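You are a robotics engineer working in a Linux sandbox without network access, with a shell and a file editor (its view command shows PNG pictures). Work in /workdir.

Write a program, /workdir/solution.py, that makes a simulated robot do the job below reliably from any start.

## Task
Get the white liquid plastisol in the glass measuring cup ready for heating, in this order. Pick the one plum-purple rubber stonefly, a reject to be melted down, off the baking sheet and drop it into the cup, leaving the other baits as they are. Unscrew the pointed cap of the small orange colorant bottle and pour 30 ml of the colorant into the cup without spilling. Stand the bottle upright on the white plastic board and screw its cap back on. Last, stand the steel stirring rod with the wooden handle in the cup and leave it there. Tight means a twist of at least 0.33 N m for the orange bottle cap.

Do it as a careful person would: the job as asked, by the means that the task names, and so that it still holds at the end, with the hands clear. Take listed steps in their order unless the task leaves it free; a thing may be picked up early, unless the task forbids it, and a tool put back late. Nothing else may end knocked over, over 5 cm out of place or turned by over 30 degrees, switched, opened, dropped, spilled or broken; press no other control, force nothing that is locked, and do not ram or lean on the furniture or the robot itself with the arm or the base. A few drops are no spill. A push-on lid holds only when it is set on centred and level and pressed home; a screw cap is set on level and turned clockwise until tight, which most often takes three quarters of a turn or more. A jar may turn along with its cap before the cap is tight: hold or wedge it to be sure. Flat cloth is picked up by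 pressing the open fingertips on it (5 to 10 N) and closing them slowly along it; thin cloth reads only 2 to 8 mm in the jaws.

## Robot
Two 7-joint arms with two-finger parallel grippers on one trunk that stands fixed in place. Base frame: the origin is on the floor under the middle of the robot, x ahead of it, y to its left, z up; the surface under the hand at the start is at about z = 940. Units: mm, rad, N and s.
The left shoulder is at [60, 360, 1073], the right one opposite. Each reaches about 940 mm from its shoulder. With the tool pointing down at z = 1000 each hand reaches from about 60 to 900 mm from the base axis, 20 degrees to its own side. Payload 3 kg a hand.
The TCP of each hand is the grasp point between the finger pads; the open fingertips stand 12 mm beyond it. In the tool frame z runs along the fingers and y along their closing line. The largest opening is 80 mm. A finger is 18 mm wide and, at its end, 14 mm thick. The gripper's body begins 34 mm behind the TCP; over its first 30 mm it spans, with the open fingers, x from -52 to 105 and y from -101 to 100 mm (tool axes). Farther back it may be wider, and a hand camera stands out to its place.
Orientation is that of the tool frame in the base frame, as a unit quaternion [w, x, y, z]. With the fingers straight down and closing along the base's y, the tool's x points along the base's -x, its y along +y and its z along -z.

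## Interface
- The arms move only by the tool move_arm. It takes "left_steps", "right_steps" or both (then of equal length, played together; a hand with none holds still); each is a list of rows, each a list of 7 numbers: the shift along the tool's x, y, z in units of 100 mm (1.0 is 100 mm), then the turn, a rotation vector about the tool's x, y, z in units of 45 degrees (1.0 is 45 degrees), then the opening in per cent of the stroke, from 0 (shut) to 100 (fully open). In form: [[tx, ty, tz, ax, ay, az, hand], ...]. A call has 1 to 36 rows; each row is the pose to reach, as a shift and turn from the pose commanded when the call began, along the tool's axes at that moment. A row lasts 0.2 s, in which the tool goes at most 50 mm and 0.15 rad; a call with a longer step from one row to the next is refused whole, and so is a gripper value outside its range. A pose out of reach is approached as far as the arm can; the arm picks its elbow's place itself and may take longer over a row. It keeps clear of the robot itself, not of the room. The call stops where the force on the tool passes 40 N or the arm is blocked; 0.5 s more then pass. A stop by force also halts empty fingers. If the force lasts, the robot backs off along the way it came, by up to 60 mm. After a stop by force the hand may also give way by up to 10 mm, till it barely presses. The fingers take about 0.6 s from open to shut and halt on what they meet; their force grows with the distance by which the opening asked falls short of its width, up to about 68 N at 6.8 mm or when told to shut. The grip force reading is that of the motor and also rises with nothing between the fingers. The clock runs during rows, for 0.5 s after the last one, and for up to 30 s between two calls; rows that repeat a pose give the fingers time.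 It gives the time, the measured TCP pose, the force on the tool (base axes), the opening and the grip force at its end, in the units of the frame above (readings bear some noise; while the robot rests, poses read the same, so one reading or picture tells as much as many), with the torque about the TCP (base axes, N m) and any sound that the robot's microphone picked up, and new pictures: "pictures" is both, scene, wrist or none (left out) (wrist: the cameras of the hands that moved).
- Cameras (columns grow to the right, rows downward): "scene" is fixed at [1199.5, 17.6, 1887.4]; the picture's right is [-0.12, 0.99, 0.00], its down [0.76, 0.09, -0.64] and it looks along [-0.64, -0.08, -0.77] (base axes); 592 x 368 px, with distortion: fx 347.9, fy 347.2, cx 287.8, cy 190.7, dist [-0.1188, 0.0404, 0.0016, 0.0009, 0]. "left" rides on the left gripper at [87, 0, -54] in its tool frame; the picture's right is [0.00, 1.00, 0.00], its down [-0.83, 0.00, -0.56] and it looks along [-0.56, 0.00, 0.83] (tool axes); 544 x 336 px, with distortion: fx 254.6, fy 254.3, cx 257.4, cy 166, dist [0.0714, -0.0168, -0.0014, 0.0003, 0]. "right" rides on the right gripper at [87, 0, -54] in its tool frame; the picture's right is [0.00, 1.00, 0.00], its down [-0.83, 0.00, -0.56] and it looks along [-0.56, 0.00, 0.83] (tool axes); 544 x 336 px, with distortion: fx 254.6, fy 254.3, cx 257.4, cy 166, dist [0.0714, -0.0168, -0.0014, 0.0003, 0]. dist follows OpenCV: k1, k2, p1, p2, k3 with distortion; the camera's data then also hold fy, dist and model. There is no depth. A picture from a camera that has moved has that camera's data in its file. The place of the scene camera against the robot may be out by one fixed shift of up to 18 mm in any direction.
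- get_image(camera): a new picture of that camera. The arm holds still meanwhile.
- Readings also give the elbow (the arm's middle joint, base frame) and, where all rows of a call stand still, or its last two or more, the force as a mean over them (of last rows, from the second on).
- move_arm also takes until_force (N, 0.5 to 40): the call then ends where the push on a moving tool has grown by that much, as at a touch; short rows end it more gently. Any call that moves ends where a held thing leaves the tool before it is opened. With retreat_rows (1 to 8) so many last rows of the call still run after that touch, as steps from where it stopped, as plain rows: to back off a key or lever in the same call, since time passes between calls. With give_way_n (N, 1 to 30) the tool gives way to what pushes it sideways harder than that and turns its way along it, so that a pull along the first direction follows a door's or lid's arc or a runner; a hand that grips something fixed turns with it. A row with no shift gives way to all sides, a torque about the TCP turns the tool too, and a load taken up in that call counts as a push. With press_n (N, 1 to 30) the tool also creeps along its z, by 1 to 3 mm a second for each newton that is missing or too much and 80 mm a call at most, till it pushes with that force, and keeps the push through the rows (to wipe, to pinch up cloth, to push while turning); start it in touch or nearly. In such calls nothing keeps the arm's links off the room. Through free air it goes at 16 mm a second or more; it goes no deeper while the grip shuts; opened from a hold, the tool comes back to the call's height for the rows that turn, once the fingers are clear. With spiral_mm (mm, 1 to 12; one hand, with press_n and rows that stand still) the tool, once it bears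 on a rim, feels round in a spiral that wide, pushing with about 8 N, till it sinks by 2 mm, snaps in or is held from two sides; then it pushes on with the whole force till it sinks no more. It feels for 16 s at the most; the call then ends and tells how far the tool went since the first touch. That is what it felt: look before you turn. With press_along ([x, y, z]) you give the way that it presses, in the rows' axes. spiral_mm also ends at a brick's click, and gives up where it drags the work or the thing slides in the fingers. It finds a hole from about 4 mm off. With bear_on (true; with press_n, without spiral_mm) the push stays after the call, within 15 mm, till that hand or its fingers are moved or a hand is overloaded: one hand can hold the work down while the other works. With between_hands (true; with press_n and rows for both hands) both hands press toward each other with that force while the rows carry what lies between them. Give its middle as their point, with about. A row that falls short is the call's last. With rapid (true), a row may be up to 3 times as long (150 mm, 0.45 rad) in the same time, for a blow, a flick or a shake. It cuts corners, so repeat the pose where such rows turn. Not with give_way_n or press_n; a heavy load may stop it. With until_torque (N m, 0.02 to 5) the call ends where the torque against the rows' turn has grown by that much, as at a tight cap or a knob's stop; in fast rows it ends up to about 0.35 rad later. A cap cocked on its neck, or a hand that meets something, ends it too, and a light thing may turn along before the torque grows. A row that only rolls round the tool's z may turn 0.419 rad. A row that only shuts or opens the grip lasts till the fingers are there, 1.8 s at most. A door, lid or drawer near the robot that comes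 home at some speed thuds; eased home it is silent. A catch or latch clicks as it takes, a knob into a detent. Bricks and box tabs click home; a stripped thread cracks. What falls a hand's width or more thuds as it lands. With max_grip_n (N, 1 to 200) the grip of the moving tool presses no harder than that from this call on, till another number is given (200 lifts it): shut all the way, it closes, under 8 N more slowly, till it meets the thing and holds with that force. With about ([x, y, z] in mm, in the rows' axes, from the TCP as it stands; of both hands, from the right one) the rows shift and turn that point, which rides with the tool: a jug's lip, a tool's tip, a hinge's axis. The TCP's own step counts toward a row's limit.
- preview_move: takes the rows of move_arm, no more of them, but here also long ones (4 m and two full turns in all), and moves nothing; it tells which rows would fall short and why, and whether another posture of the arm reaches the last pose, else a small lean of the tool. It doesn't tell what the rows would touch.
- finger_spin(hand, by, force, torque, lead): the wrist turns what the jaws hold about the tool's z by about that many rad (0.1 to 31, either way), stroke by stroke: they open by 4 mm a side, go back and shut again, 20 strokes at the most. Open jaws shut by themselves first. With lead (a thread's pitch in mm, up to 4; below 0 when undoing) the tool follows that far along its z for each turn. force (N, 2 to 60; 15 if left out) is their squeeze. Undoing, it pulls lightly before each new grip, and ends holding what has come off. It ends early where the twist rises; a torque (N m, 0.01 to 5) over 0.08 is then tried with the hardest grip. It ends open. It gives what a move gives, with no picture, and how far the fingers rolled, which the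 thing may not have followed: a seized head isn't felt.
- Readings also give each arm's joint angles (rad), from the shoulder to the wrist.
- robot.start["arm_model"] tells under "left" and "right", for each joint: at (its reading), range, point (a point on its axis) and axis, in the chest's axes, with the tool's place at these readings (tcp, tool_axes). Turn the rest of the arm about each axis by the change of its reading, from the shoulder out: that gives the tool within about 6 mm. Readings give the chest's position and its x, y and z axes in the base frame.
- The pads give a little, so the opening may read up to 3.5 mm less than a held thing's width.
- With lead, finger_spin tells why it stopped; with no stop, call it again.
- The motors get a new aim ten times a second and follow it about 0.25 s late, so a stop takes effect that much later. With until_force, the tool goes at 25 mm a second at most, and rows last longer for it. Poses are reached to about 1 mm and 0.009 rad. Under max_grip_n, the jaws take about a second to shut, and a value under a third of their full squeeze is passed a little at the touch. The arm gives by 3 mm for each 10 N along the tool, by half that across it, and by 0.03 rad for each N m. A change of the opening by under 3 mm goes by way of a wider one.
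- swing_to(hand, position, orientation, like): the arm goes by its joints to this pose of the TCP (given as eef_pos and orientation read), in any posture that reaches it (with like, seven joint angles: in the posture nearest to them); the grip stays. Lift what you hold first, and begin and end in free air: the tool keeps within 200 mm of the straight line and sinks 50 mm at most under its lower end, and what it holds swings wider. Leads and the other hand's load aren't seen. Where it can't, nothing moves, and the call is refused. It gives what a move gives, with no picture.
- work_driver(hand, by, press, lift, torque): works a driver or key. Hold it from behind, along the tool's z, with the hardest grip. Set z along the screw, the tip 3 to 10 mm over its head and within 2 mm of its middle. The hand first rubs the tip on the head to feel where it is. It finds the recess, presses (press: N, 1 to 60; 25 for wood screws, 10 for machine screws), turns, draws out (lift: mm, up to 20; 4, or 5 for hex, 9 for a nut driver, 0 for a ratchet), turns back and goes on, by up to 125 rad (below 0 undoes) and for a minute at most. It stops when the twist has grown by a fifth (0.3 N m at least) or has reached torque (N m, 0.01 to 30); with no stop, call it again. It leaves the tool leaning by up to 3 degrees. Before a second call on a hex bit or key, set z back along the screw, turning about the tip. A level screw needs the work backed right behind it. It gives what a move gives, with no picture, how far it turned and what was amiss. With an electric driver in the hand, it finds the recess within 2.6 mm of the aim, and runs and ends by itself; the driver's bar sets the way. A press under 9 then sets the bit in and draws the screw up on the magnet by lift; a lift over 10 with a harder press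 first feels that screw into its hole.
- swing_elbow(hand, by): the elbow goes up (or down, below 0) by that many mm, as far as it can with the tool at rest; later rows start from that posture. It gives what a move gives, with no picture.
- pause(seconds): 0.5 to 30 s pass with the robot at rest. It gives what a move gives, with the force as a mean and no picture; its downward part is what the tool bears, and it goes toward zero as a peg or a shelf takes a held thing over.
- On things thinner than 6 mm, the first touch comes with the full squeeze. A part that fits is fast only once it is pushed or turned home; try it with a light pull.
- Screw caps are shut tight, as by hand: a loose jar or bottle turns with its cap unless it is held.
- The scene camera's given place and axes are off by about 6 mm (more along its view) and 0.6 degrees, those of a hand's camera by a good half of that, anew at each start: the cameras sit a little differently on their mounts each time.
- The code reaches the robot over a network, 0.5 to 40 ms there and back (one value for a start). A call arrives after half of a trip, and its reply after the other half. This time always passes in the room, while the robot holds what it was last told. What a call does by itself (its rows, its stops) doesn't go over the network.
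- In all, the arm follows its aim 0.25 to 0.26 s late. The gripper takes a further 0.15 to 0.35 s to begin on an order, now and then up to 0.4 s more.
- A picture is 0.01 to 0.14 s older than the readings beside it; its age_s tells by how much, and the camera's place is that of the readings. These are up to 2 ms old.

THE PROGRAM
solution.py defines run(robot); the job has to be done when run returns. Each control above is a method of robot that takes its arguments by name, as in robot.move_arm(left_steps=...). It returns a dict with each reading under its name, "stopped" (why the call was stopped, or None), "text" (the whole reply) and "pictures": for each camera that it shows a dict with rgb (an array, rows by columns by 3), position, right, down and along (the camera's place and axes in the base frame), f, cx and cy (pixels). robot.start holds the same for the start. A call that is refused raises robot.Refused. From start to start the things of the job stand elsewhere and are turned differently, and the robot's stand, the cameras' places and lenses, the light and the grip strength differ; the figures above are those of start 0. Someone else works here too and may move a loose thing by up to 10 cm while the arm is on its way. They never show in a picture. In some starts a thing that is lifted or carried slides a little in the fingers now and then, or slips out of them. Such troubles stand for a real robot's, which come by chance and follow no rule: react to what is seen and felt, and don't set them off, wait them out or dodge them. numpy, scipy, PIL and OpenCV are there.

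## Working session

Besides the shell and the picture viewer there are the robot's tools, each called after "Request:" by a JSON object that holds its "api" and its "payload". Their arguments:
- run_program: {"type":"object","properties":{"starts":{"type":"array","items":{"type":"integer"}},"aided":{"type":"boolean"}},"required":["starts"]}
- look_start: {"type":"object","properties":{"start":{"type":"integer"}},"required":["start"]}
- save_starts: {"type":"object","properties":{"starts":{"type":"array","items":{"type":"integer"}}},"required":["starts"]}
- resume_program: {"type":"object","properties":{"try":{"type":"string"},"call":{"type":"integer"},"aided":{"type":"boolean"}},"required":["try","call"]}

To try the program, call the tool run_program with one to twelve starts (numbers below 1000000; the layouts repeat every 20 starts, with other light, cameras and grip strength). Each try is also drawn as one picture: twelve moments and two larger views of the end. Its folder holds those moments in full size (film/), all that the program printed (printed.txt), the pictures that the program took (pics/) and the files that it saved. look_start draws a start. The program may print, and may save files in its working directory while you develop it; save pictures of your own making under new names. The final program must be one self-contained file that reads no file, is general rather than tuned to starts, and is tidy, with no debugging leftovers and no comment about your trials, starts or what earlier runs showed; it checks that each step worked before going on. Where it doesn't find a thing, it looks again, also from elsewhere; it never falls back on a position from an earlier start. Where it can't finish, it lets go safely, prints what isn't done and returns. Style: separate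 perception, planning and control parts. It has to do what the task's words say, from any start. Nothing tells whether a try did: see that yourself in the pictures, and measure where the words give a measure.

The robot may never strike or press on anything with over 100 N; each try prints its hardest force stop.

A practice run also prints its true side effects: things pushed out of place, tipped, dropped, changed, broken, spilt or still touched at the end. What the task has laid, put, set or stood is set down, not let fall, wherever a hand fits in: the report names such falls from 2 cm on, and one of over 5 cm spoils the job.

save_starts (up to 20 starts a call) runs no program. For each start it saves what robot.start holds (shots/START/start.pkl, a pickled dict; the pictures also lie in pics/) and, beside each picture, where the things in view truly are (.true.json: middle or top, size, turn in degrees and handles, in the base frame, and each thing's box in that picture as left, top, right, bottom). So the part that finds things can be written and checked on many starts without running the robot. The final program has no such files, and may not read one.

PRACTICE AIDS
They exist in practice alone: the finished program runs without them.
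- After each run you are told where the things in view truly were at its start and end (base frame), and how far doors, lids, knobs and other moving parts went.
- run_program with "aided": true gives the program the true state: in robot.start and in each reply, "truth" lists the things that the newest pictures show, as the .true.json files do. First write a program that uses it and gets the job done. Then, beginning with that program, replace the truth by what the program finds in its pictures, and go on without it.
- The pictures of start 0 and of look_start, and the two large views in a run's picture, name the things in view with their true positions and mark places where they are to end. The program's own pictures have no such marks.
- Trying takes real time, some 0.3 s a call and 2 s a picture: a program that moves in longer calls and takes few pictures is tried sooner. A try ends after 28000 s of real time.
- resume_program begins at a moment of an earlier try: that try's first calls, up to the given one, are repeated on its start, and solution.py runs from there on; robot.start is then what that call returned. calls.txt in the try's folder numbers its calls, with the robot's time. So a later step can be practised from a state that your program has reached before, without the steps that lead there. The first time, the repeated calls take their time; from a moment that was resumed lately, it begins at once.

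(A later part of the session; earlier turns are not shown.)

```bash
cd /workdir && ls && wc -l src/*.py && cat src/p4_job.py
```

```text
dev
dump.py
pics
runs
shots
solution.py
src
src_v21
src_v25
start0
   59 src/p0_head.py
  491 src/p1_see.py
  348 src/p2_plan.py
  191 src/p3_hand.py
  538 src/p4_job.py
 1627 total
# ========================================== The job ==========================================

# Where each camera looks from to search the work top: its place, and the hand's yaw and tilt in degrees.
VIEWPOINTS = {
    "left": [((400, 170, 1330), 0, 25), ((520, 200, 1300), 75, 25),
             ((600, 230, 1270), 0, 5), ((560, 260, 1290), -80, 20)],
    "right": [((430, -175, 1330), 0, 25), ((500, -230, 1300), 90, 25),
              ((620, -250, 1310), 0, 5), ((560, -180, 1290), -70, 20)],
}
SEARCH_STEPS = [(0, 0, 0), (0, 0, 80), (0, 110, 40), (110, 0, 40), (0, -110, 40), (-110, 0, 40)]
LOOK_Z = TABLE_Z + 288.0
COLORANT_ML, CAP_TORQUE = 30.0, 0.5


def persist(step, tries=4):
    """Run the step, again after a setback."""
    for attempt in range(tries):
        try:
            return step()
        except Setback as setback:
            if attempt == tries - 1:
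                raise
            print(f"Trying again: {setback}.")


class Job:
    """The steps of the job and what is known of the things."""

    def __init__(self, robot):
        self.rig = Rig(robot)
        self.left, self.right = Hand(self.rig, "left"), Hand(self.rig, "right")
        self.cup = self.cup_handle = self.board = self.tub = self.fly = self.bottle = self.rod = self.stand = None
        self.survey_views, self.snags = {}, []

    def other(self, hand):
        return self.right if hand is self.left else self.left

    def obstacles(self, with_bottle=True):
        posts = cup_posts(self.cup, self.cup_handle)
        if self.tub is not None:
            posts.append(post(self.tub, TUB_RADIUS, TUB_HEIGHT))
        if with_bottle:
            posts.append(post(self.bottle, BOTTLE_RADIUS, self.bottle[2] - TABLE_Z + BOTTLE_HEIGHT))
        return posts

    def let_go(self):
        """Set down whatever the hands hold, and take them out of the way."""
        left, right = self.left, self.right
        steps = [right.park, left.set_down, left.park, right.set_down, right.park]
        if right.rest is None:
            steps.insert(0, lambda: right.release(CAP_OPENING))
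        for step in steps:
            try:
                step()
            except Setback as setback:
                print(f"While letting go: {setback}.")

    # ---- Looking ----

    @staticmethod
    def views(hand, near):
        """Views down from the place near, if there is one, and from round it; then from the viewpoints."""
        for step in SEARCH_STEPS if near is not None else ():
            place = np.clip(near + step, [330, -450, LOOK_Z], [720, 450, LOOK_Z + 140])
            if hand.model.solve(camera_pose(place, *plan_look_down(hand.model, place, hand.pose.yaw))) is not None:
                yield hand.look_down(place)
        for place, yaw, tilt in VIEWPOINTS[hand.side]:
            yield hand.look_from(place, deg(yaw), deg(tilt))

    def search(self, name, find, hands, near=None):
        """What find makes of the first new view that shows the thing, and that view."""
        for hand in hands:
            if len(hands) > 1:
                self.other(hand).park()
            for view in self.views(hand, near):
                found = find(view)
                if found is not None:
                    return found, view
        raise Setback(f"{name} is not to be seen")

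    def recall(self, name, find, side, order):
        """What find makes of the survey's views, or else of new ones."""
        for index in order:
            found = find(self.survey_views[side][index])
            if found is not None:
                return found
        hand = self.left if side == "left" else self.right
        found, _ = self.search(name, find, (hand, self.other(hand)))
        self.other(hand).park()
        return found

    def survey(self):
        """Calibrate both hand cameras and find the things that the arms must keep clear of."""
        for hand in (self.right, self.left):
            self.other(hand).park()
            hand.opening = 0.0
            views = list(self.views(hand, None))
            error = find_mount_error(views)
            hand.mount_error = np.zeros(6) if error is None else error
            for view in views:
                view.correct(hand.mount_error)
            self.survey_views[hand.side] = views
        tubs = (find_tub(self.survey_views["left"][index]) for index in (2, 3, 1))
        self.tub = next((axis for axis in tubs if axis is not None), None)
        self.board = self.recall("the board", find_board, "right", (2, 0, 1, 3))
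        self.bottle = self.recall("the bottle", find_bottle, "right", (0, 1, 3))
        self.right.park()
        sightings = [find_cup(view) for views in self.survey_views.values() for view in views[:2]]
        self.cup = max(sightings, key=lambda found: found[1])[0]
        self.measure_cup()

    def measure_cup(self, height=320.0):
        """Find the cup's axis and handle from straight above; returns the view."""
        for _ in range(4):
            view = self.left.look_down(self.cup + height * UP)
            axis = clear_cup(view, self.cup, 160.0)
            if axis is not None and apart(axis, self.cup) < 35:
                self.cup, self.cup_handle = axis, find_cup_handle(view, axis)
                return view
            if axis is None:
                axis, _ = self.search("the cup", clear_cup, (self.left,))
            self.cup = axis
        raise Setback("the cup is not to be seen from above")

    def follow_cup(self, pose_over_cup):
        """Bring the left hand to its pose over the cup, wherever the cup now stands; returns the view from there."""
        hand = self.left
        for _ in range(4):
            pose = pose_over_cup()
            hand.reach(pose, speed=110.0, turn_speed=0.3)
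            view = hand.look()
            if shows_cup_at(view, self.cup):
                return view
            sightings = []
            for side in (-70, 70):
                hand.move(pose.moved(side * pose.axes[:, 1] + 70 * UP), speed=110.0, slack=40.0)
                sightings.append(find_cup(hand.look(), self.cup, 140.0))
            self.cup = max(sightings, key=lambda found: found[1])[0]
        raise Setback("the cup is not under the hand")

    # ---- The stonefly ----

    def drop_fly(self):
        self.fly = self.recall("the plum stonefly", self.find_fly, "left", (2, 1, 0, 3))
        persist(self.carry_fly, 6)

    def find_fly(self, view):
        return find_fly(view, self.cup)

    def carry_fly(self):
        hand = self.left
        hand.set_down()
        hand.grip(FLY_OPENING)
        if hand.pinch(self.hover_over_fly(), 20.0, sounding=9.0) is None:
            raise Setback("the fingers came down on something beside the stonefly")
        hand.move(hand.pose.moved(30 * UP), speed=100.0)
        if not shows_fly_in_fingers(hand.look()):
            raise Setback("the stonefly is not in the fingers")
        self.measure_cup()
        yaw = hand.pose.yaw
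        if not shows_fly_in_fingers(self.follow_cup(lambda: Pose(self.cup + (CUP_HEIGHT + 40) * UP, yaw))):
            raise Setback("the stonefly has slipped out of the fingers")
        if hand.feel(hand.pose.at(TABLE_Z + CUP_HEIGHT - 22), speed=25.0):
            raise Setback("the hand met the cup")
        hand.grip(FLY_OPENING)
        if shows_fly_in_fingers(self.measure_cup()):
            raise Setback("the stonefly clings to the fingers")
        hand.rest = None

    def hover_over_fly(self):
        """Bring the open fingers close over the fly, following it if it lies elsewhere; returns the grip."""
        hand, clutter = self.left, []
        for _ in range(6):
            grip = plan_fly_grip(hand.model, self.fly, self.obstacles() + clutter)
            if grip is None:
                raise Setback("there is no room to grip the stonefly")
            hover = grip.moved(45 * UP)
            if apart(hand.position, hover.position) > 15 or abs(hand.pose.yaw - hover.yaw) > 0.3:
                hand.rise()
                hand.move(hover.at(TRAVEL_Z))
            hand.move(hover, speed=150.0)
            view = hand.look()
            seen = self.find_fly(view)
            if seen is None:
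                self.fly, _ = self.search("the plum stonefly", self.find_fly, (hand,), at_height(self.fly.point, LOOK_Z))
                clutter = []
                continue
            settled = apart(seen.point, self.fly.point) < 2.5 and abs(np.sin(seen.yaw - self.fly.yaw)) < 0.2
            self.fly, clutter = seen, [post(point, 1.0, 12.0) for point in find_clutter(view, seen)]
            if settled and clearance(hand_balls(grip, FLY_OPENING), self.obstacles() + clutter) > 0:
                return grip.moved(at_height(seen.point - grip.position, 0))
        raise Setback("the stonefly cannot be made out steadily")

    # ---- Opening the bottle ----

    def open_bottle(self):
        self.left.park()
        self.choose_stand((1, -1))
        persist(self.hand_bottle_over)
        persist(self.unscrew, 3)

    def choose_stand(self, hand_sides):
        self.board, _ = self.search("the board", find_board, (self.right,), self.board.point + [-60, 10, 400])
        stand = plan_stand(self.left.model, self.right.model, self.board, self.obstacles(with_bottle=False), hand_sides)
        if stand is None:
            raise Setback("the cup leaves the arm no room to stand the bottle on the board")
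        self.stand = stand

    def hand_bottle_over(self):
        """The right hand lifts the bottle by its cap, and the left hand takes its body."""
        left, right, hold = self.left, self.right, self.stand.pose.at(HANDOVER_Z)
        left.park()
        right.set_down()
        self.take_bottle_by_cap()
        offer = Pose(hold.position + (CAP_GRIP - BODY_GRIP) * UP, right.model.unwound(hold.yaw - np.pi / 2, hold.position))
        right.move(right.pose.at(offer.position[2]), speed=120.0)
        right.reach(offer, speed=160.0)
        if not right.holds(2 * CAP_RADIUS):
            raise Setback("the bottle has slipped out of the fingers")
        hold = Pose(right.position - (CAP_GRIP - BODY_GRIP) * UP, hold.yaw, hold.tilt)
        waiting, before = hold.shifted([50, 0, -150]), hold.shifted([0, 0, -70])
        left.swing(*plan_level_wait(left.model, self.stand.hand_side))
        left.opening = WIDE_OPEN
        left.move(waiting)
        left.reach(before, speed=120.0)
        left.reach(hold, speed=70.0)
        left.grip(0.0)
        if not left.holds(2 * BOTTLE_RADIUS):
            left.release(WIDE_OPEN)
            left.move(before, waiting)
            raise Setback("the left hand has not got the bottle")
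        left.rest, right.rest = self.stand.pose, None

    def take_bottle_by_cap(self):
        """Find the bottle from two opposite sides, which cancels the camera's error, and grip its cap from above."""
        hand, found = self.right, []
        hand.opening = CAP_OPENING
        for yaw in deg([190, 10, 190, 10, 100]):
            hover = Pose(self.bottle + (BOTTLE_HEIGHT + 26) * UP, yaw)
            hand.move(hover.moved(25 * UP), hover)
            base = find_bottle(hand.look(), self.bottle, 130.0)
            found = found + [base] if base is not None and apart(base, self.bottle) < 25 else []
            if base is None:
                base, _ = self.search("the bottle", find_bottle, (hand,))
            self.bottle = base
            if len(found) > 1 and apart(found[-1], found[-2]) < 9:
                break
        else:
            raise Setback("the bottle cannot be made out steadily")
        self.bottle = np.mean(found[-2:], axis=0)
        grip = Pose(self.bottle + CAP_GRIP * UP, hand.pose.yaw)
        hand.reach(grip.moved(40 * UP), speed=80.0)
        if hand.feel(grip, speed=25.0):
            raise Setback("the fingers came down on the bottle")
        hand.rest = grip
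        hand.grip(0.0)
        if not hand.holds(2 * CAP_RADIUS):
            raise Setback("the fingers have not got the bottle's cap")

    def bottle_in_hand(self):
        """The base and the axis of the bottle in the left hand's axes."""
        hand, base, axis = self.left, np.array([-BODY_GRIP, 0, 0]), np.array([1.0, 0, 0])
        if not hand.holds(2 * BOTTLE_RADIUS):
            raise Setback("the bottle has slipped out of the fingers")
        seen_base, seen_axis, share = find_in_fingers(hand.look(), hand.position, hand.axes, base, axis)
        if share < 0.35:
            return base, axis
        mouth = seen_base + MOUTH_HEIGHT * seen_axis
        axis = seen_axis if abs(seen_axis[2]) > deg(7) else axis
        return mouth - MOUTH_HEIGHT * axis, axis

    def unscrew(self):
        """Turn the cap off with the right hand, and lift it clear of the neck."""
        left, right = self.left, self.right
        right.grip(CAP_OPENING - 10)
        on_cap = Pose(right.position, right.model.unwound(left.pose.yaw, right.position))
        right.move(on_cap)
        account, _ = right.spin(-12.0, 40.0, 1.0)
        if "come off" not in account:
            right.grip(CAP_OPENING)
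            right.move(on_cap.moved(70 * UP))
            base, axis = self.bottle_in_hand()
            on_cap = Pose(left.pose.point(base + (CAP_GRIP + 1) * axis), on_cap.yaw)
            right.reach(on_cap.moved(40 * UP), on_cap, speed=60.0)
            raise Setback("the cap has not come off")
        right.opening = 0.0
        right.rest = Pose(self.board.point - 60 * board_directions(left.model, self.board)[0] + 14 * UP, deg(20))
        right.move(right.pose.moved(35 * UP), speed=60.0)
        if not right.holds(2 * CAP_RADIUS):
            raise Setback("the cap is not in the fingers")

    # ---- Pouring ----

    def wait_with_cap(self):
        self.right.move(Pose(self.board.point + [-90, -130, 290], deg(20)), slack=60.0)

    def pour(self):
        hand = self.left
        self.wait_with_cap()
        base, axis = self.bottle_in_hand()
        yaw = hand.model.outward(self.cup) + self.stand.hand_side * deg(100)

        def tipped(pitch):
            return pour_pose(self.cup, yaw, deg(pitch), base, axis)

        def tip_out(volume):
            stop = hand.play([tipped(pitch) for pitch in plan_tipping(volume)])
            if stop:
                hand.move(tipped(READY_PITCH), turn_speed=0.7)
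                raise Setback(f"the pouring hand was stopped ({stop})")

        hand.move(hand.pose.moved(20 * UP), tipped(20).moved(40 * UP), tipped(45), tipped(60), speed=150.0)
        level = persist(lambda: self.ready_to_pour(tipped), 3)
        tip_out(COLORANT_ML)
        poured = None
        if level is not None:
            self.rig.call("pause", seconds=2.0)
            poured = added_volume(level, find_level(self.right.look(), self.cup))
        if poured is None:
            print("The level in the cup cannot be read.")
        elif poured < COLORANT_ML - 4:
            print(f"The level in the cup has risen by only {poured:.1f} ml; pouring the rest.")
            tip_out(COLORANT_ML - 1 - poured)
        else:
            print(f"The level in the cup has risen by {poured:.1f} ml.")
        self.leave_gauge()
        hand.move(tipped(60), tipped(45), tipped(20).moved(40 * UP), self.stand.pose.at(HANDOVER_Z), speed=150.0)

    def ready_to_pour(self, tipped):
        """Tip the bottle over the cup till it nearly runs; returns the level as the right camera sees it, or None."""
        left, right, level = self.left, self.right, None
        self.follow_cup(lambda: tipped(READY_PITCH))
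        poses = [tipped(pitch) for pitch in (60, READY_PITCH, STEEPEST_PITCH)]
        swept = swept_balls(left.model, poses, left.read("joint angles"), left.gap)
        gauge = plan_gauge(right.model, self.cup, self.cup_handle, self.obstacles(with_bottle=False), swept)
        if gauge is not None:
            try:
                right.move(gauge.moved(110 * UP), slack=20.0)
                right.reach(gauge, speed=120.0)
                level = find_level(right.look(), self.cup)
            except Setback:
                self.leave_gauge()
        if not shows_cup_at(left.look(), self.cup):
            self.leave_gauge()
            raise Setback("the cup is no longer under the bottle")
        return level

    def leave_gauge(self):
        self.right.rise(TRAVEL_Z + 60)
        self.wait_with_cap()

    # ---- Closing the bottle ----

    def stand_bottle(self):
        hand = self.left
        if self.lower_bottle() < self.board.point[2] - 7:
            hand.rise(HANDOVER_Z)
            hand.move(plan_level_wait(hand.model, self.stand.hand_side)[0], speed=150.0)
            self.choose_stand((self.stand.hand_side,))
            self.wait_with_cap()
            self.lower_bottle()
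        hand.release(2 * BOTTLE_RADIUS + 6)
        self.rig.call("pause", seconds=1.0)
        hand.grip(0.0, 6.0)
        hand.grip(0.0)
        seen = find_standing_bottle(hand.look(), at_height(hand.position, self.board.point[2]))
        if not hand.holds(2 * BOTTLE_RADIUS):
            raise Setback("the bottle is not standing between the fingers")
        along_pads = heading(hand.pose.yaw)
        depth = 0.0 if seen is None else (seen - hand.position) @ along_pads
        self.bottle = at_height(hand.position + depth * along_pads, self.board.point[2])

    def lower_bottle(self):
        """Lower the bottle upright over its place till it meets something; returns the height of its base."""
        hand, stand = self.left, self.stand.pose
        hand.move(stand.at(HANDOVER_Z), speed=150.0)
        base, axis = self.bottle_in_hand()
        standing = Pose.placing(base, at_height(stand.position, self.board.point[2]), stand.yaw,
                                stand.tilt + np.clip(np.arctan2(axis[2], axis[0]), -0.12, 0.12))
        hand.move(standing.moved(22 * UP), speed=90.0)
        if not hand.feel(standing.moved(-18 * UP), speed=15.0):
            raise Setback("the bottle has not met the board")
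        hand.rest = hand.pose
        return hand.pose.point(base)[2]

    def close_bottle(self):
        left, right = self.left, self.right
        persist(self.screw_cap_on, 3)
        right.grip(CAP_OPENING)
        right.move(right.pose.moved(60 * UP), speed=100.0)
        right.park()
        left.release(WIDE_OPEN)
        left.rest = None
        back = left.pose.shifted([0, 0, -12])
        left.move(back, back.at(TRAVEL_Z + 50), speed=100.0)
        left.move(plan_level_wait(left.model, self.stand.hand_side)[0])
        left.park()
        self.search("the capped bottle on the board", lambda view: find_bottle(view, self.bottle, 30.0), (right,),
                    self.bottle + [-30, -60, 360])
        right.park()

    def screw_cap_on(self):
        left, right = self.left, self.right
        if right.rest is None:
            self.unscrew()
        if not right.holds(2 * CAP_RADIUS):
            raise Setback("the cap has slipped out of the fingers")
        over = Pose(self.bottle + (BOTTLE_HEIGHT + 20) * UP, right.model.unwound(left.pose.yaw + deg(10), self.bottle))
        right.rise(over.position[2])
        right.move(over.moved(40 * UP), over)
        self.seat_cap(over)
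        right.release(32.0)
        right.rest = None
        right.reach(right.pose.at(self.bottle[2] + CAP_GRIP + 2.5))
        account, rolled = right.spin(14.0, 25.0, CAP_TORQUE)
        if "rose to the torque" not in account or rolled < 3.0:
            raise Setback("the cap has not gone on straight and tight")

    def seat_cap(self, over):
        """Feel the height of the mouth with the cap held off centre, then feel the cap down over the neck."""
        hand, lowest = self.right, self.bottle[2] + CAP_GRIP - 8
        beside = over.shifted([0, 6, 0])
        hand.reach(beside.at(self.bottle[2] + CAP_GRIP + 19), speed=60.0)
        if not hand.feel(beside.at(lowest), force=2.0, speed=8.0):
            raise Setback("the cap has not met the bottle")
        mouth = hand.position[2]
        for x, y in ((0, 0), (4, 0), (-4, 0), (0, 4), (0, -4)):
            aim = over.shifted([x, y, 0])
            hand.move(hand.pose.at(mouth + 3))
            hand.reach(aim.at(mouth + 3))
            hand.feel(aim.at(lowest), force=2.0, speed=8.0)
            if hand.position[2] > mouth - 3:
                hand.spiral(force=5.0, width=4.0)
            if hand.position[2] < mouth - 3:
                return
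        raise Setback("the cap does not go over the neck")

    # ---- The rod ----

    def stand_rod(self):
        self.rod = self.recall("the rod", find_rod, "left", (0, 1, 2, 3))
        persist(self.carry_rod, 7)
        self.left.park()

    def carry_rod(self):
        hand = self.left
        hand.set_down()
        self.measure_cup()
        way = self.choose_rod_grip(HANDLE_WAYS)
        if way is None:
            self.shift_rod()
            way = self.choose_rod_grip(HANDLE_WAYS)
        if way is None:
            raise Setback("there is no room to grip the rod's handle")
        grip = self.take_rod(way, ROD_HANDLE_WIDTH)
        hand.rise(TRAVEL_Z + 60)
        self.measure_cup(400.0)
        if not hand.holds(ROD_HANDLE_WIDTH):
            raise Setback("the rod has slipped out of the fingers")
        path = plan_rod_entry(hand.model, self.cup, self.cup_handle, self.rod, grip)
        if path is None:
            raise Setback("the arm cannot bring the rod into the cup")
        self.lower_rod(*path)
        hand.grip(ROD_OPENING)
        hand.rest = None
        self.rig.call("pause", seconds=1.0)
        hand.move(hand.pose.shifted([0, 0, -70]), speed=90.0)
        hand.move(Pose(hand.position + 110 * UP, hand.pose.yaw, deg(25)), slack=40.0)
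        for offset in ((0, 0, 420), (0, 60, 440), (60, -30, 440)):
            if standing_rod_score(hand.look_down(self.cup + offset), self.cup) > 0.7:
                return
        raise Setback("the rod is not to be seen standing in the cup")

    def choose_rod_grip(self, ways):
        """Find the rod from straight above; returns the best of the ways to grip it, or None."""
        for _ in range(5):
            rod, view = self.search("the rod", find_rod, (self.left,), at_height(self.rod.point, LOOK_Z))
            settled, self.rod = apart(rod.point, self.rod.point) < 25, rod
            if settled:
                return clearest_rod_grip(self.left.model, rod, ways, self.obstacles() + self.snags, find_free_table(view))
        raise Setback("the rod cannot be made out steadily")

    def take_rod(self, way, width):
        """Grip the lying rod where it has that width; returns the hand's pose."""
        hand, grip = self.left, rod_grip(self.left.model, self.rod, *way)
        hand.rise()
        hand.opening = ROD_OPENING
        hand.move(grip.at(TRAVEL_Z))
        if hand.pinch(grip, 8.0) is None:
            self.snags += [post(point, 20.0, SHEET_RIM) for point in fingertips(grip, ROD_OPENING)]
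            raise Setback("the fingers came down on something beside the rod")
        if hand.holds(width):
            hand.grip(0.0)
        if not hand.holds(width):
            raise Setback("the rod is not where it was")
        return hand.pose

    def shift_rod(self):
        """Take the rod by its steel and lay it where its handle can be gripped."""
        hand = self.left
        free_table = find_free_table(hand.look_down(at_height(0.8 * self.cup + 0.2 * self.board.point, TABLE_Z + 380)))
        way = self.choose_rod_grip(STEEL_WAYS)
        laid = None if way is None else plan_rod_place(hand.model, self.rod, way, self.obstacles(), free_table)
        if laid is None:
            raise Setback("there is no room to shift the rod")
        height = self.take_rod(way, ROD_STEEL_WIDTH).position[2]
        self.rod, hand.rest = laid, rod_grip(hand.model, laid, *way).at(height)
        hand.set_down()

    def lower_rod(self, high, above, inside, leaning):
        """Feel the rod down to the cup's floor; if its shaft meets the rim first, slide it on along its length."""
        hand = self.left
        hand.move(Pose(at_height(high.position, TRAVEL_Z + 110), high.yaw), high)
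        hand.move(above, speed=100.0)
        hand.feel(inside, leaning, leaning.moved(-25 * UP), force=2.0, speed=25.0)
        if -6 < hand.position[2] - leaning.position[2] < 40:
            hand.feel(hand.pose.moved(25 * (0.5 * heading(leaning.yaw) - UP)), force=2.5, speed=15.0)
        if hand.position[2] > leaning.position[2] + 12:
            raise Setback("the rod does not go down into the cup")


def run(robot):
    job = Job(robot)
    steps = [("finding the things", job.survey),
             ("dropping the stonefly into the cup", job.drop_fly),
             ("unscrewing the cap", job.open_bottle),
             ("pouring the colorant", job.pour),
             ("standing the bottle on the board", job.stand_bottle),
             ("screwing the cap on", job.close_bottle),
             ("standing the rod in the cup", job.stand_rod)]
    for index, (_, step) in enumerate(steps):
        try:
            step()
        except (Setback, ValueError) as trouble:
            job.let_go()
            print(f"Not done: {'; '.join(name for name, _ in steps[index:])}. Reason: {trouble}.")
            return
    print("Done.")
```

```bash
cd /workdir && cat src/p0_head.py src/p3_hand.py
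```

```text
"""Get the plastisol in the measuring cup ready for heating.

The plum stonefly is dropped into the cup, 30 ml of colorant are poured in, the bottle is stood
on the board and capped, and the stirring rod is stood in the cup. Units: mm, rad, N and s.
"""
from dataclasses import dataclass
from itertools import combinations, product

import cv2
import numpy as np
from scipy import ndimage
from scipy.optimize import least_squares
from scipy.spatial.transform import Rotation

# Sizes of the things; heights are given above what they stand on.
TABLE_Z = 940.0
CUP_HEIGHT, CUP_RIM_RADIUS, CUP_FLOOR, CUP_TAPER = 116.0, 53.0, 4.0, 0.13
LIQUID_HEIGHT, LIQUID_RADIUS, ML_PER_MM = 37.0, 41.5, 5.6
TUB_HEIGHT, TUB_RADIUS = 65.0, 57.0
BOARD_HEIGHT, BOARD_WIDTH = 11.0, 225.0
SHEET_RIM, FLY_HEIGHT = 25.0, 8.0
ROD_STEEL, ROD_HANDLE, ROD_STEEL_WIDTH, ROD_HANDLE_WIDTH, ROD_AXIS_HEIGHT = 150.0, 72.0, 11.5, 18.0, 8.0
BOTTLE_RADIUS, MOUTH_HEIGHT, MOUTH_RADIUS, CAP_RADIUS, BOTTLE_HEIGHT = 22.0, 126.0, 9.2, 11.8, 161.0
BODY_OUTLINE = [(20.5, 0), (22, 3), (22, 96), (21.2, 99), (17.6, 103.5), (10.9, 111), (9.2, 113.2), (12.3, 113.6),
                (12.3, 114.7), (9.2, 115.1)]
NECK_OUTLINE = [(MOUTH_RADIUS, MOUTH_HEIGHT)]
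CAP_OUTLINE = [(CAP_RADIUS, 118.5), (CAP_RADIUS, 128.3), (11, 129), (5, 129), (1.3, BOTTLE_HEIGHT)]

CAMERA_IN_TOOL = np.array([87.0, 0.0, -54.0])
CAMERA_AXES_IN_TOOL = np.array([[0.0, -0.83, -0.56], [1.0, 0.0, 0.0], [0.0, -0.56, 0.83]])
UP = np.array([0.0, 0.0, 1.0])
deg = np.radians


def heading(angle):
    return np.array([np.cos(angle), np.sin(angle), 0.0])


def bearing(vector):
    return float(np.arctan2(vector[1], vector[0]))


def wrap(angle):
    return (angle + np.pi) % (2 * np.pi) - np.pi


def at_height(point, z):
    return np.array([point[0], point[1], z], float)


def apart(a, b):
    """Distance of two points as seen from above."""
    return float(np.hypot(a[0] - b[0], a[1] - b[1]))


def turned(rotation_vector):
    return Rotation.from_rotvec(rotation_vector).as_matrix()


# ========================================= Control ==========================================

ROW_TIME, ROW_SHIFT, ROW_TURN, MOST_ROWS = 0.2, 48.0, 0.145, 36


class Setback(Exception):
    """Something did not go as planned."""


class Rig:
    """The robot and its newest readings."""

    def __init__(self, robot):
        self.robot, self.reading = robot, dict(robot.start)

    def call(self, control, **arguments):
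        try:
            reply = getattr(self.robot, control)(**arguments)
        except self.robot.Refused as refusal:
            raise Setback(f"{control} was refused: {refusal}") from refusal
        self.reading.update(reply)
        return reply


class Hand:
    """One arm with its gripper and its camera."""

    def __init__(self, rig, side):
        self.rig, self.side = rig, side
        self.model = ArmModel(rig.reading, side)
        self.mount_error, self.opening, self.near_yaw = np.zeros(6), WIDE_OPEN, 0.0
        self.rest = None        # the pose in which what the fingers hold can be set down

    def read(self, name):
        return np.array(self.rig.reading[f"{self.side}_{name}"], float)

    @property
    def gap(self):
        return float(self.read("finger_gap"))

    @property
    def position(self):
        return self.read("eef_pos")

    @property
    def axes(self):
        return Rotation.from_quat(np.roll(self.read("orientation"), -1)).as_matrix()

    @property
    def pose(self):
        axes = self.axes
        yaw = self.near_yaw + wrap(bearing(axes[:, 1]) - np.pi / 2 - self.near_yaw)
        return Pose(self.position, yaw, float(np.arctan2(axes[2, 0], -axes[2, 2])))

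    def holds(self, width):
        """Whether the fingers are shut on a thing of that width, for which their pads give a little."""
        return abs(self.gap - width + 0.8) < 2.8

    def send(self, steps, **options):
        """One call with a row for each step, which is a shift and a turn in the tool's axes."""
        rows = [np.r_[step[:3] / 100, step[3:] / deg(45), 100 * self.opening / WIDE_OPEN].tolist() for step in steps]
        return self.rig.call("move_arm", **{f"{self.side}_steps": rows}, **options)

    def play(self, path, **options):
        """Play the poses, one a row. Returns why the robot stopped on the way, or None."""
        while path:
            position, axes, steps = self.position, self.axes, []
            for pose in path:
                turn = Rotation.from_matrix(axes.T @ pose.axes).as_rotvec()
                if steps and np.linalg.norm(turn) > 2.0:
                    break
                steps.append(np.r_[(pose.position - position) @ axes, turn])
            parts = int(max(np.linalg.norm(steps[0][:3]) / ROW_SHIFT, np.linalg.norm(steps[0][3:]) / ROW_TURN)) + 1
            lead_in = [steps[0] * part / parts for part in range(1, parts)]
            steps = steps[:MOST_ROWS - len(lead_in)]
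            reply = self.send(lead_in + steps, **options)
            self.near_yaw, path = path[len(steps) // 2].yaw, path[len(steps):]
            if reply["stopped"]:
                return reply["stopped"]
        return None

    def line(self, poses, speed, turn_speed):
        path = [self.pose]
        for pose in poses:
            last = path[-1]
            time = max(np.linalg.norm(pose.position - last.position) / speed,
                       np.hypot(pose.yaw - last.yaw, pose.tilt - last.tilt) / turn_speed)
            count = int(time / ROW_TIME) + 1
            path += [last.towards(pose, (row + 1) / count) for row in range(count)]
        return path[1:] + path[-1:]

    def move(self, *poses, speed=210.0, turn_speed=0.6, slack=8.0):
        """Go through the poses on straight lines, ending within slack of the last."""
        stop = self.play(self.line(poses, speed, turn_speed))
        miss = np.linalg.norm(self.position - poses[-1].position)
        if stop or miss > slack:
            raise Setback(f"the {self.side} hand ended {miss:.0f} mm short ({stop or 'out of reach'})")

    def reach(self, *poses, **speeds):
        """Move, and then make up for the small miss that a long move leaves."""
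        self.move(*poses, **speeds)
        for _ in range(3):
            if np.linalg.norm(self.position - poses[-1].position) > 0.7:
                self.move(poses[-1])

    def swing(self, pose, joints):
        """Go by the joints to the pose, into the posture nearest to the given one."""
        orientation = np.roll(Rotation.from_matrix(pose.axes).as_quat(), 1)
        reply = self.rig.call("swing_to", hand=self.side, position=pose.position.tolist(),
                              orientation=orientation.tolist(), like=joints.tolist())
        self.near_yaw = pose.yaw
        if reply["stopped"]:
            raise Setback(f"the {self.side} arm was stopped ({reply['stopped']})")

    def feel(self, *poses, force=4.0, speed=20.0, turn_speed=0.2):
        """Go slowly through the poses till the hand touches something; returns whether it did."""
        stop = self.play(self.line(poses, speed, turn_speed), until_force=force)
        if stop and "force" not in stop:
            raise Setback(f"the {self.side} hand was stopped ({stop})")
        return bool(stop)

    def spiral(self, force, width):
        """Press along the fingers and feel round for a hole."""
        self.send(np.zeros((3, 6)), press_n=force, spiral_mm=width)

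    def grip(self, opening, force=200.0):
        """Bring the fingers to the opening (0 shuts them on what is there); returns their gap."""
        self.opening = opening
        self.send(np.zeros((1, 6)), max_grip_n=force)
        return self.gap

    def release(self, opening):
        """Ease the grip and then open it in two steps, so that the pads do not flick what they held."""
        self.grip(min(self.grip(0.0, 4.0) + 6, opening))
        if opening > self.opening + 3:
            self.grip(opening)

    def spin(self, by, force, torque):
        """Turn a cap along its thread; returns the robot's account of it and how far the fingers rolled."""
        reply = self.rig.call("finger_spin", hand=self.side, by=by, force=force, torque=torque, lead=np.copysign(3.0, by))
        self.near_yaw = self.model.outward(self.position) + self.model.mirror * self.read("joint angles")[6]
        return reply["text"], float(reply["fingers rolled"])

    def look(self):
        return View(self.rig.call("get_image", camera=self.side)["pictures"][self.side], self.gap, self.mount_error)

    def rise(self, z=TRAVEL_Z):
        if self.position[2] < z - 5:
            self.move(self.pose.at(z), speed=150.0, slack=8.0 + max(z - TRAVEL_Z, 0))

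    def look_from(self, place, yaw, tilt):
        self.rise()
        self.move(camera_pose(place, yaw, tilt), slack=60.0)
        return self.look()

    def look_down(self, place):
        return self.look_from(place, *plan_look_down(self.model, place, self.pose.yaw))

    def park(self):
        """Take the arm out of the other's way, with its elbow up."""
        rest = Pose(np.array([450.0, self.model.mirror * 360.0, TABLE_Z + 330]), 0.0)
        if np.linalg.norm(self.position - rest.position) > 20:
            self.rise(TRAVEL_Z + 110)
            self.swing(rest, self.model.solve(rest))

    def pinch(self, grip, force, sounding=0.0):
        """Lower the fingers to the grip, or to the surface within sounding under it, and shut them gently.

        Returns their gap, or None if they came down on something.
        """
        self.reach(grip.moved(30 * UP), speed=120.0)
        if self.feel(grip.moved(-sounding * UP), force=3.0, speed=10.0):
            if self.position[2] > grip.position[2] + 3:
                return None
            self.move(self.pose.moved(1.2 * UP))
        self.rest = self.pose
        return self.grip(0.0, force)

    def set_down(self):
        """Put what the fingers hold on its resting place, and leave it there."""
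        rest, self.rest = self.rest, None
        if rest is not None and self.gap > 1.5:
            if apart(self.position, rest.position) > 15 or abs(self.pose.yaw - rest.yaw) > 0.1:
                self.rise(np.clip(self.position[2] + 130, TRAVEL_Z, TRAVEL_Z + 145))
                self.move(rest.at(self.position[2]), speed=150.0)
            self.move(rest.at(min(self.position[2], rest.position[2] + 70)), speed=120.0)
            self.feel(rest.moved(-6 * UP), force=2.5, speed=20.0)
            self.release(min(self.gap + 20, WIDE_OPEN))
        self.rise()
```

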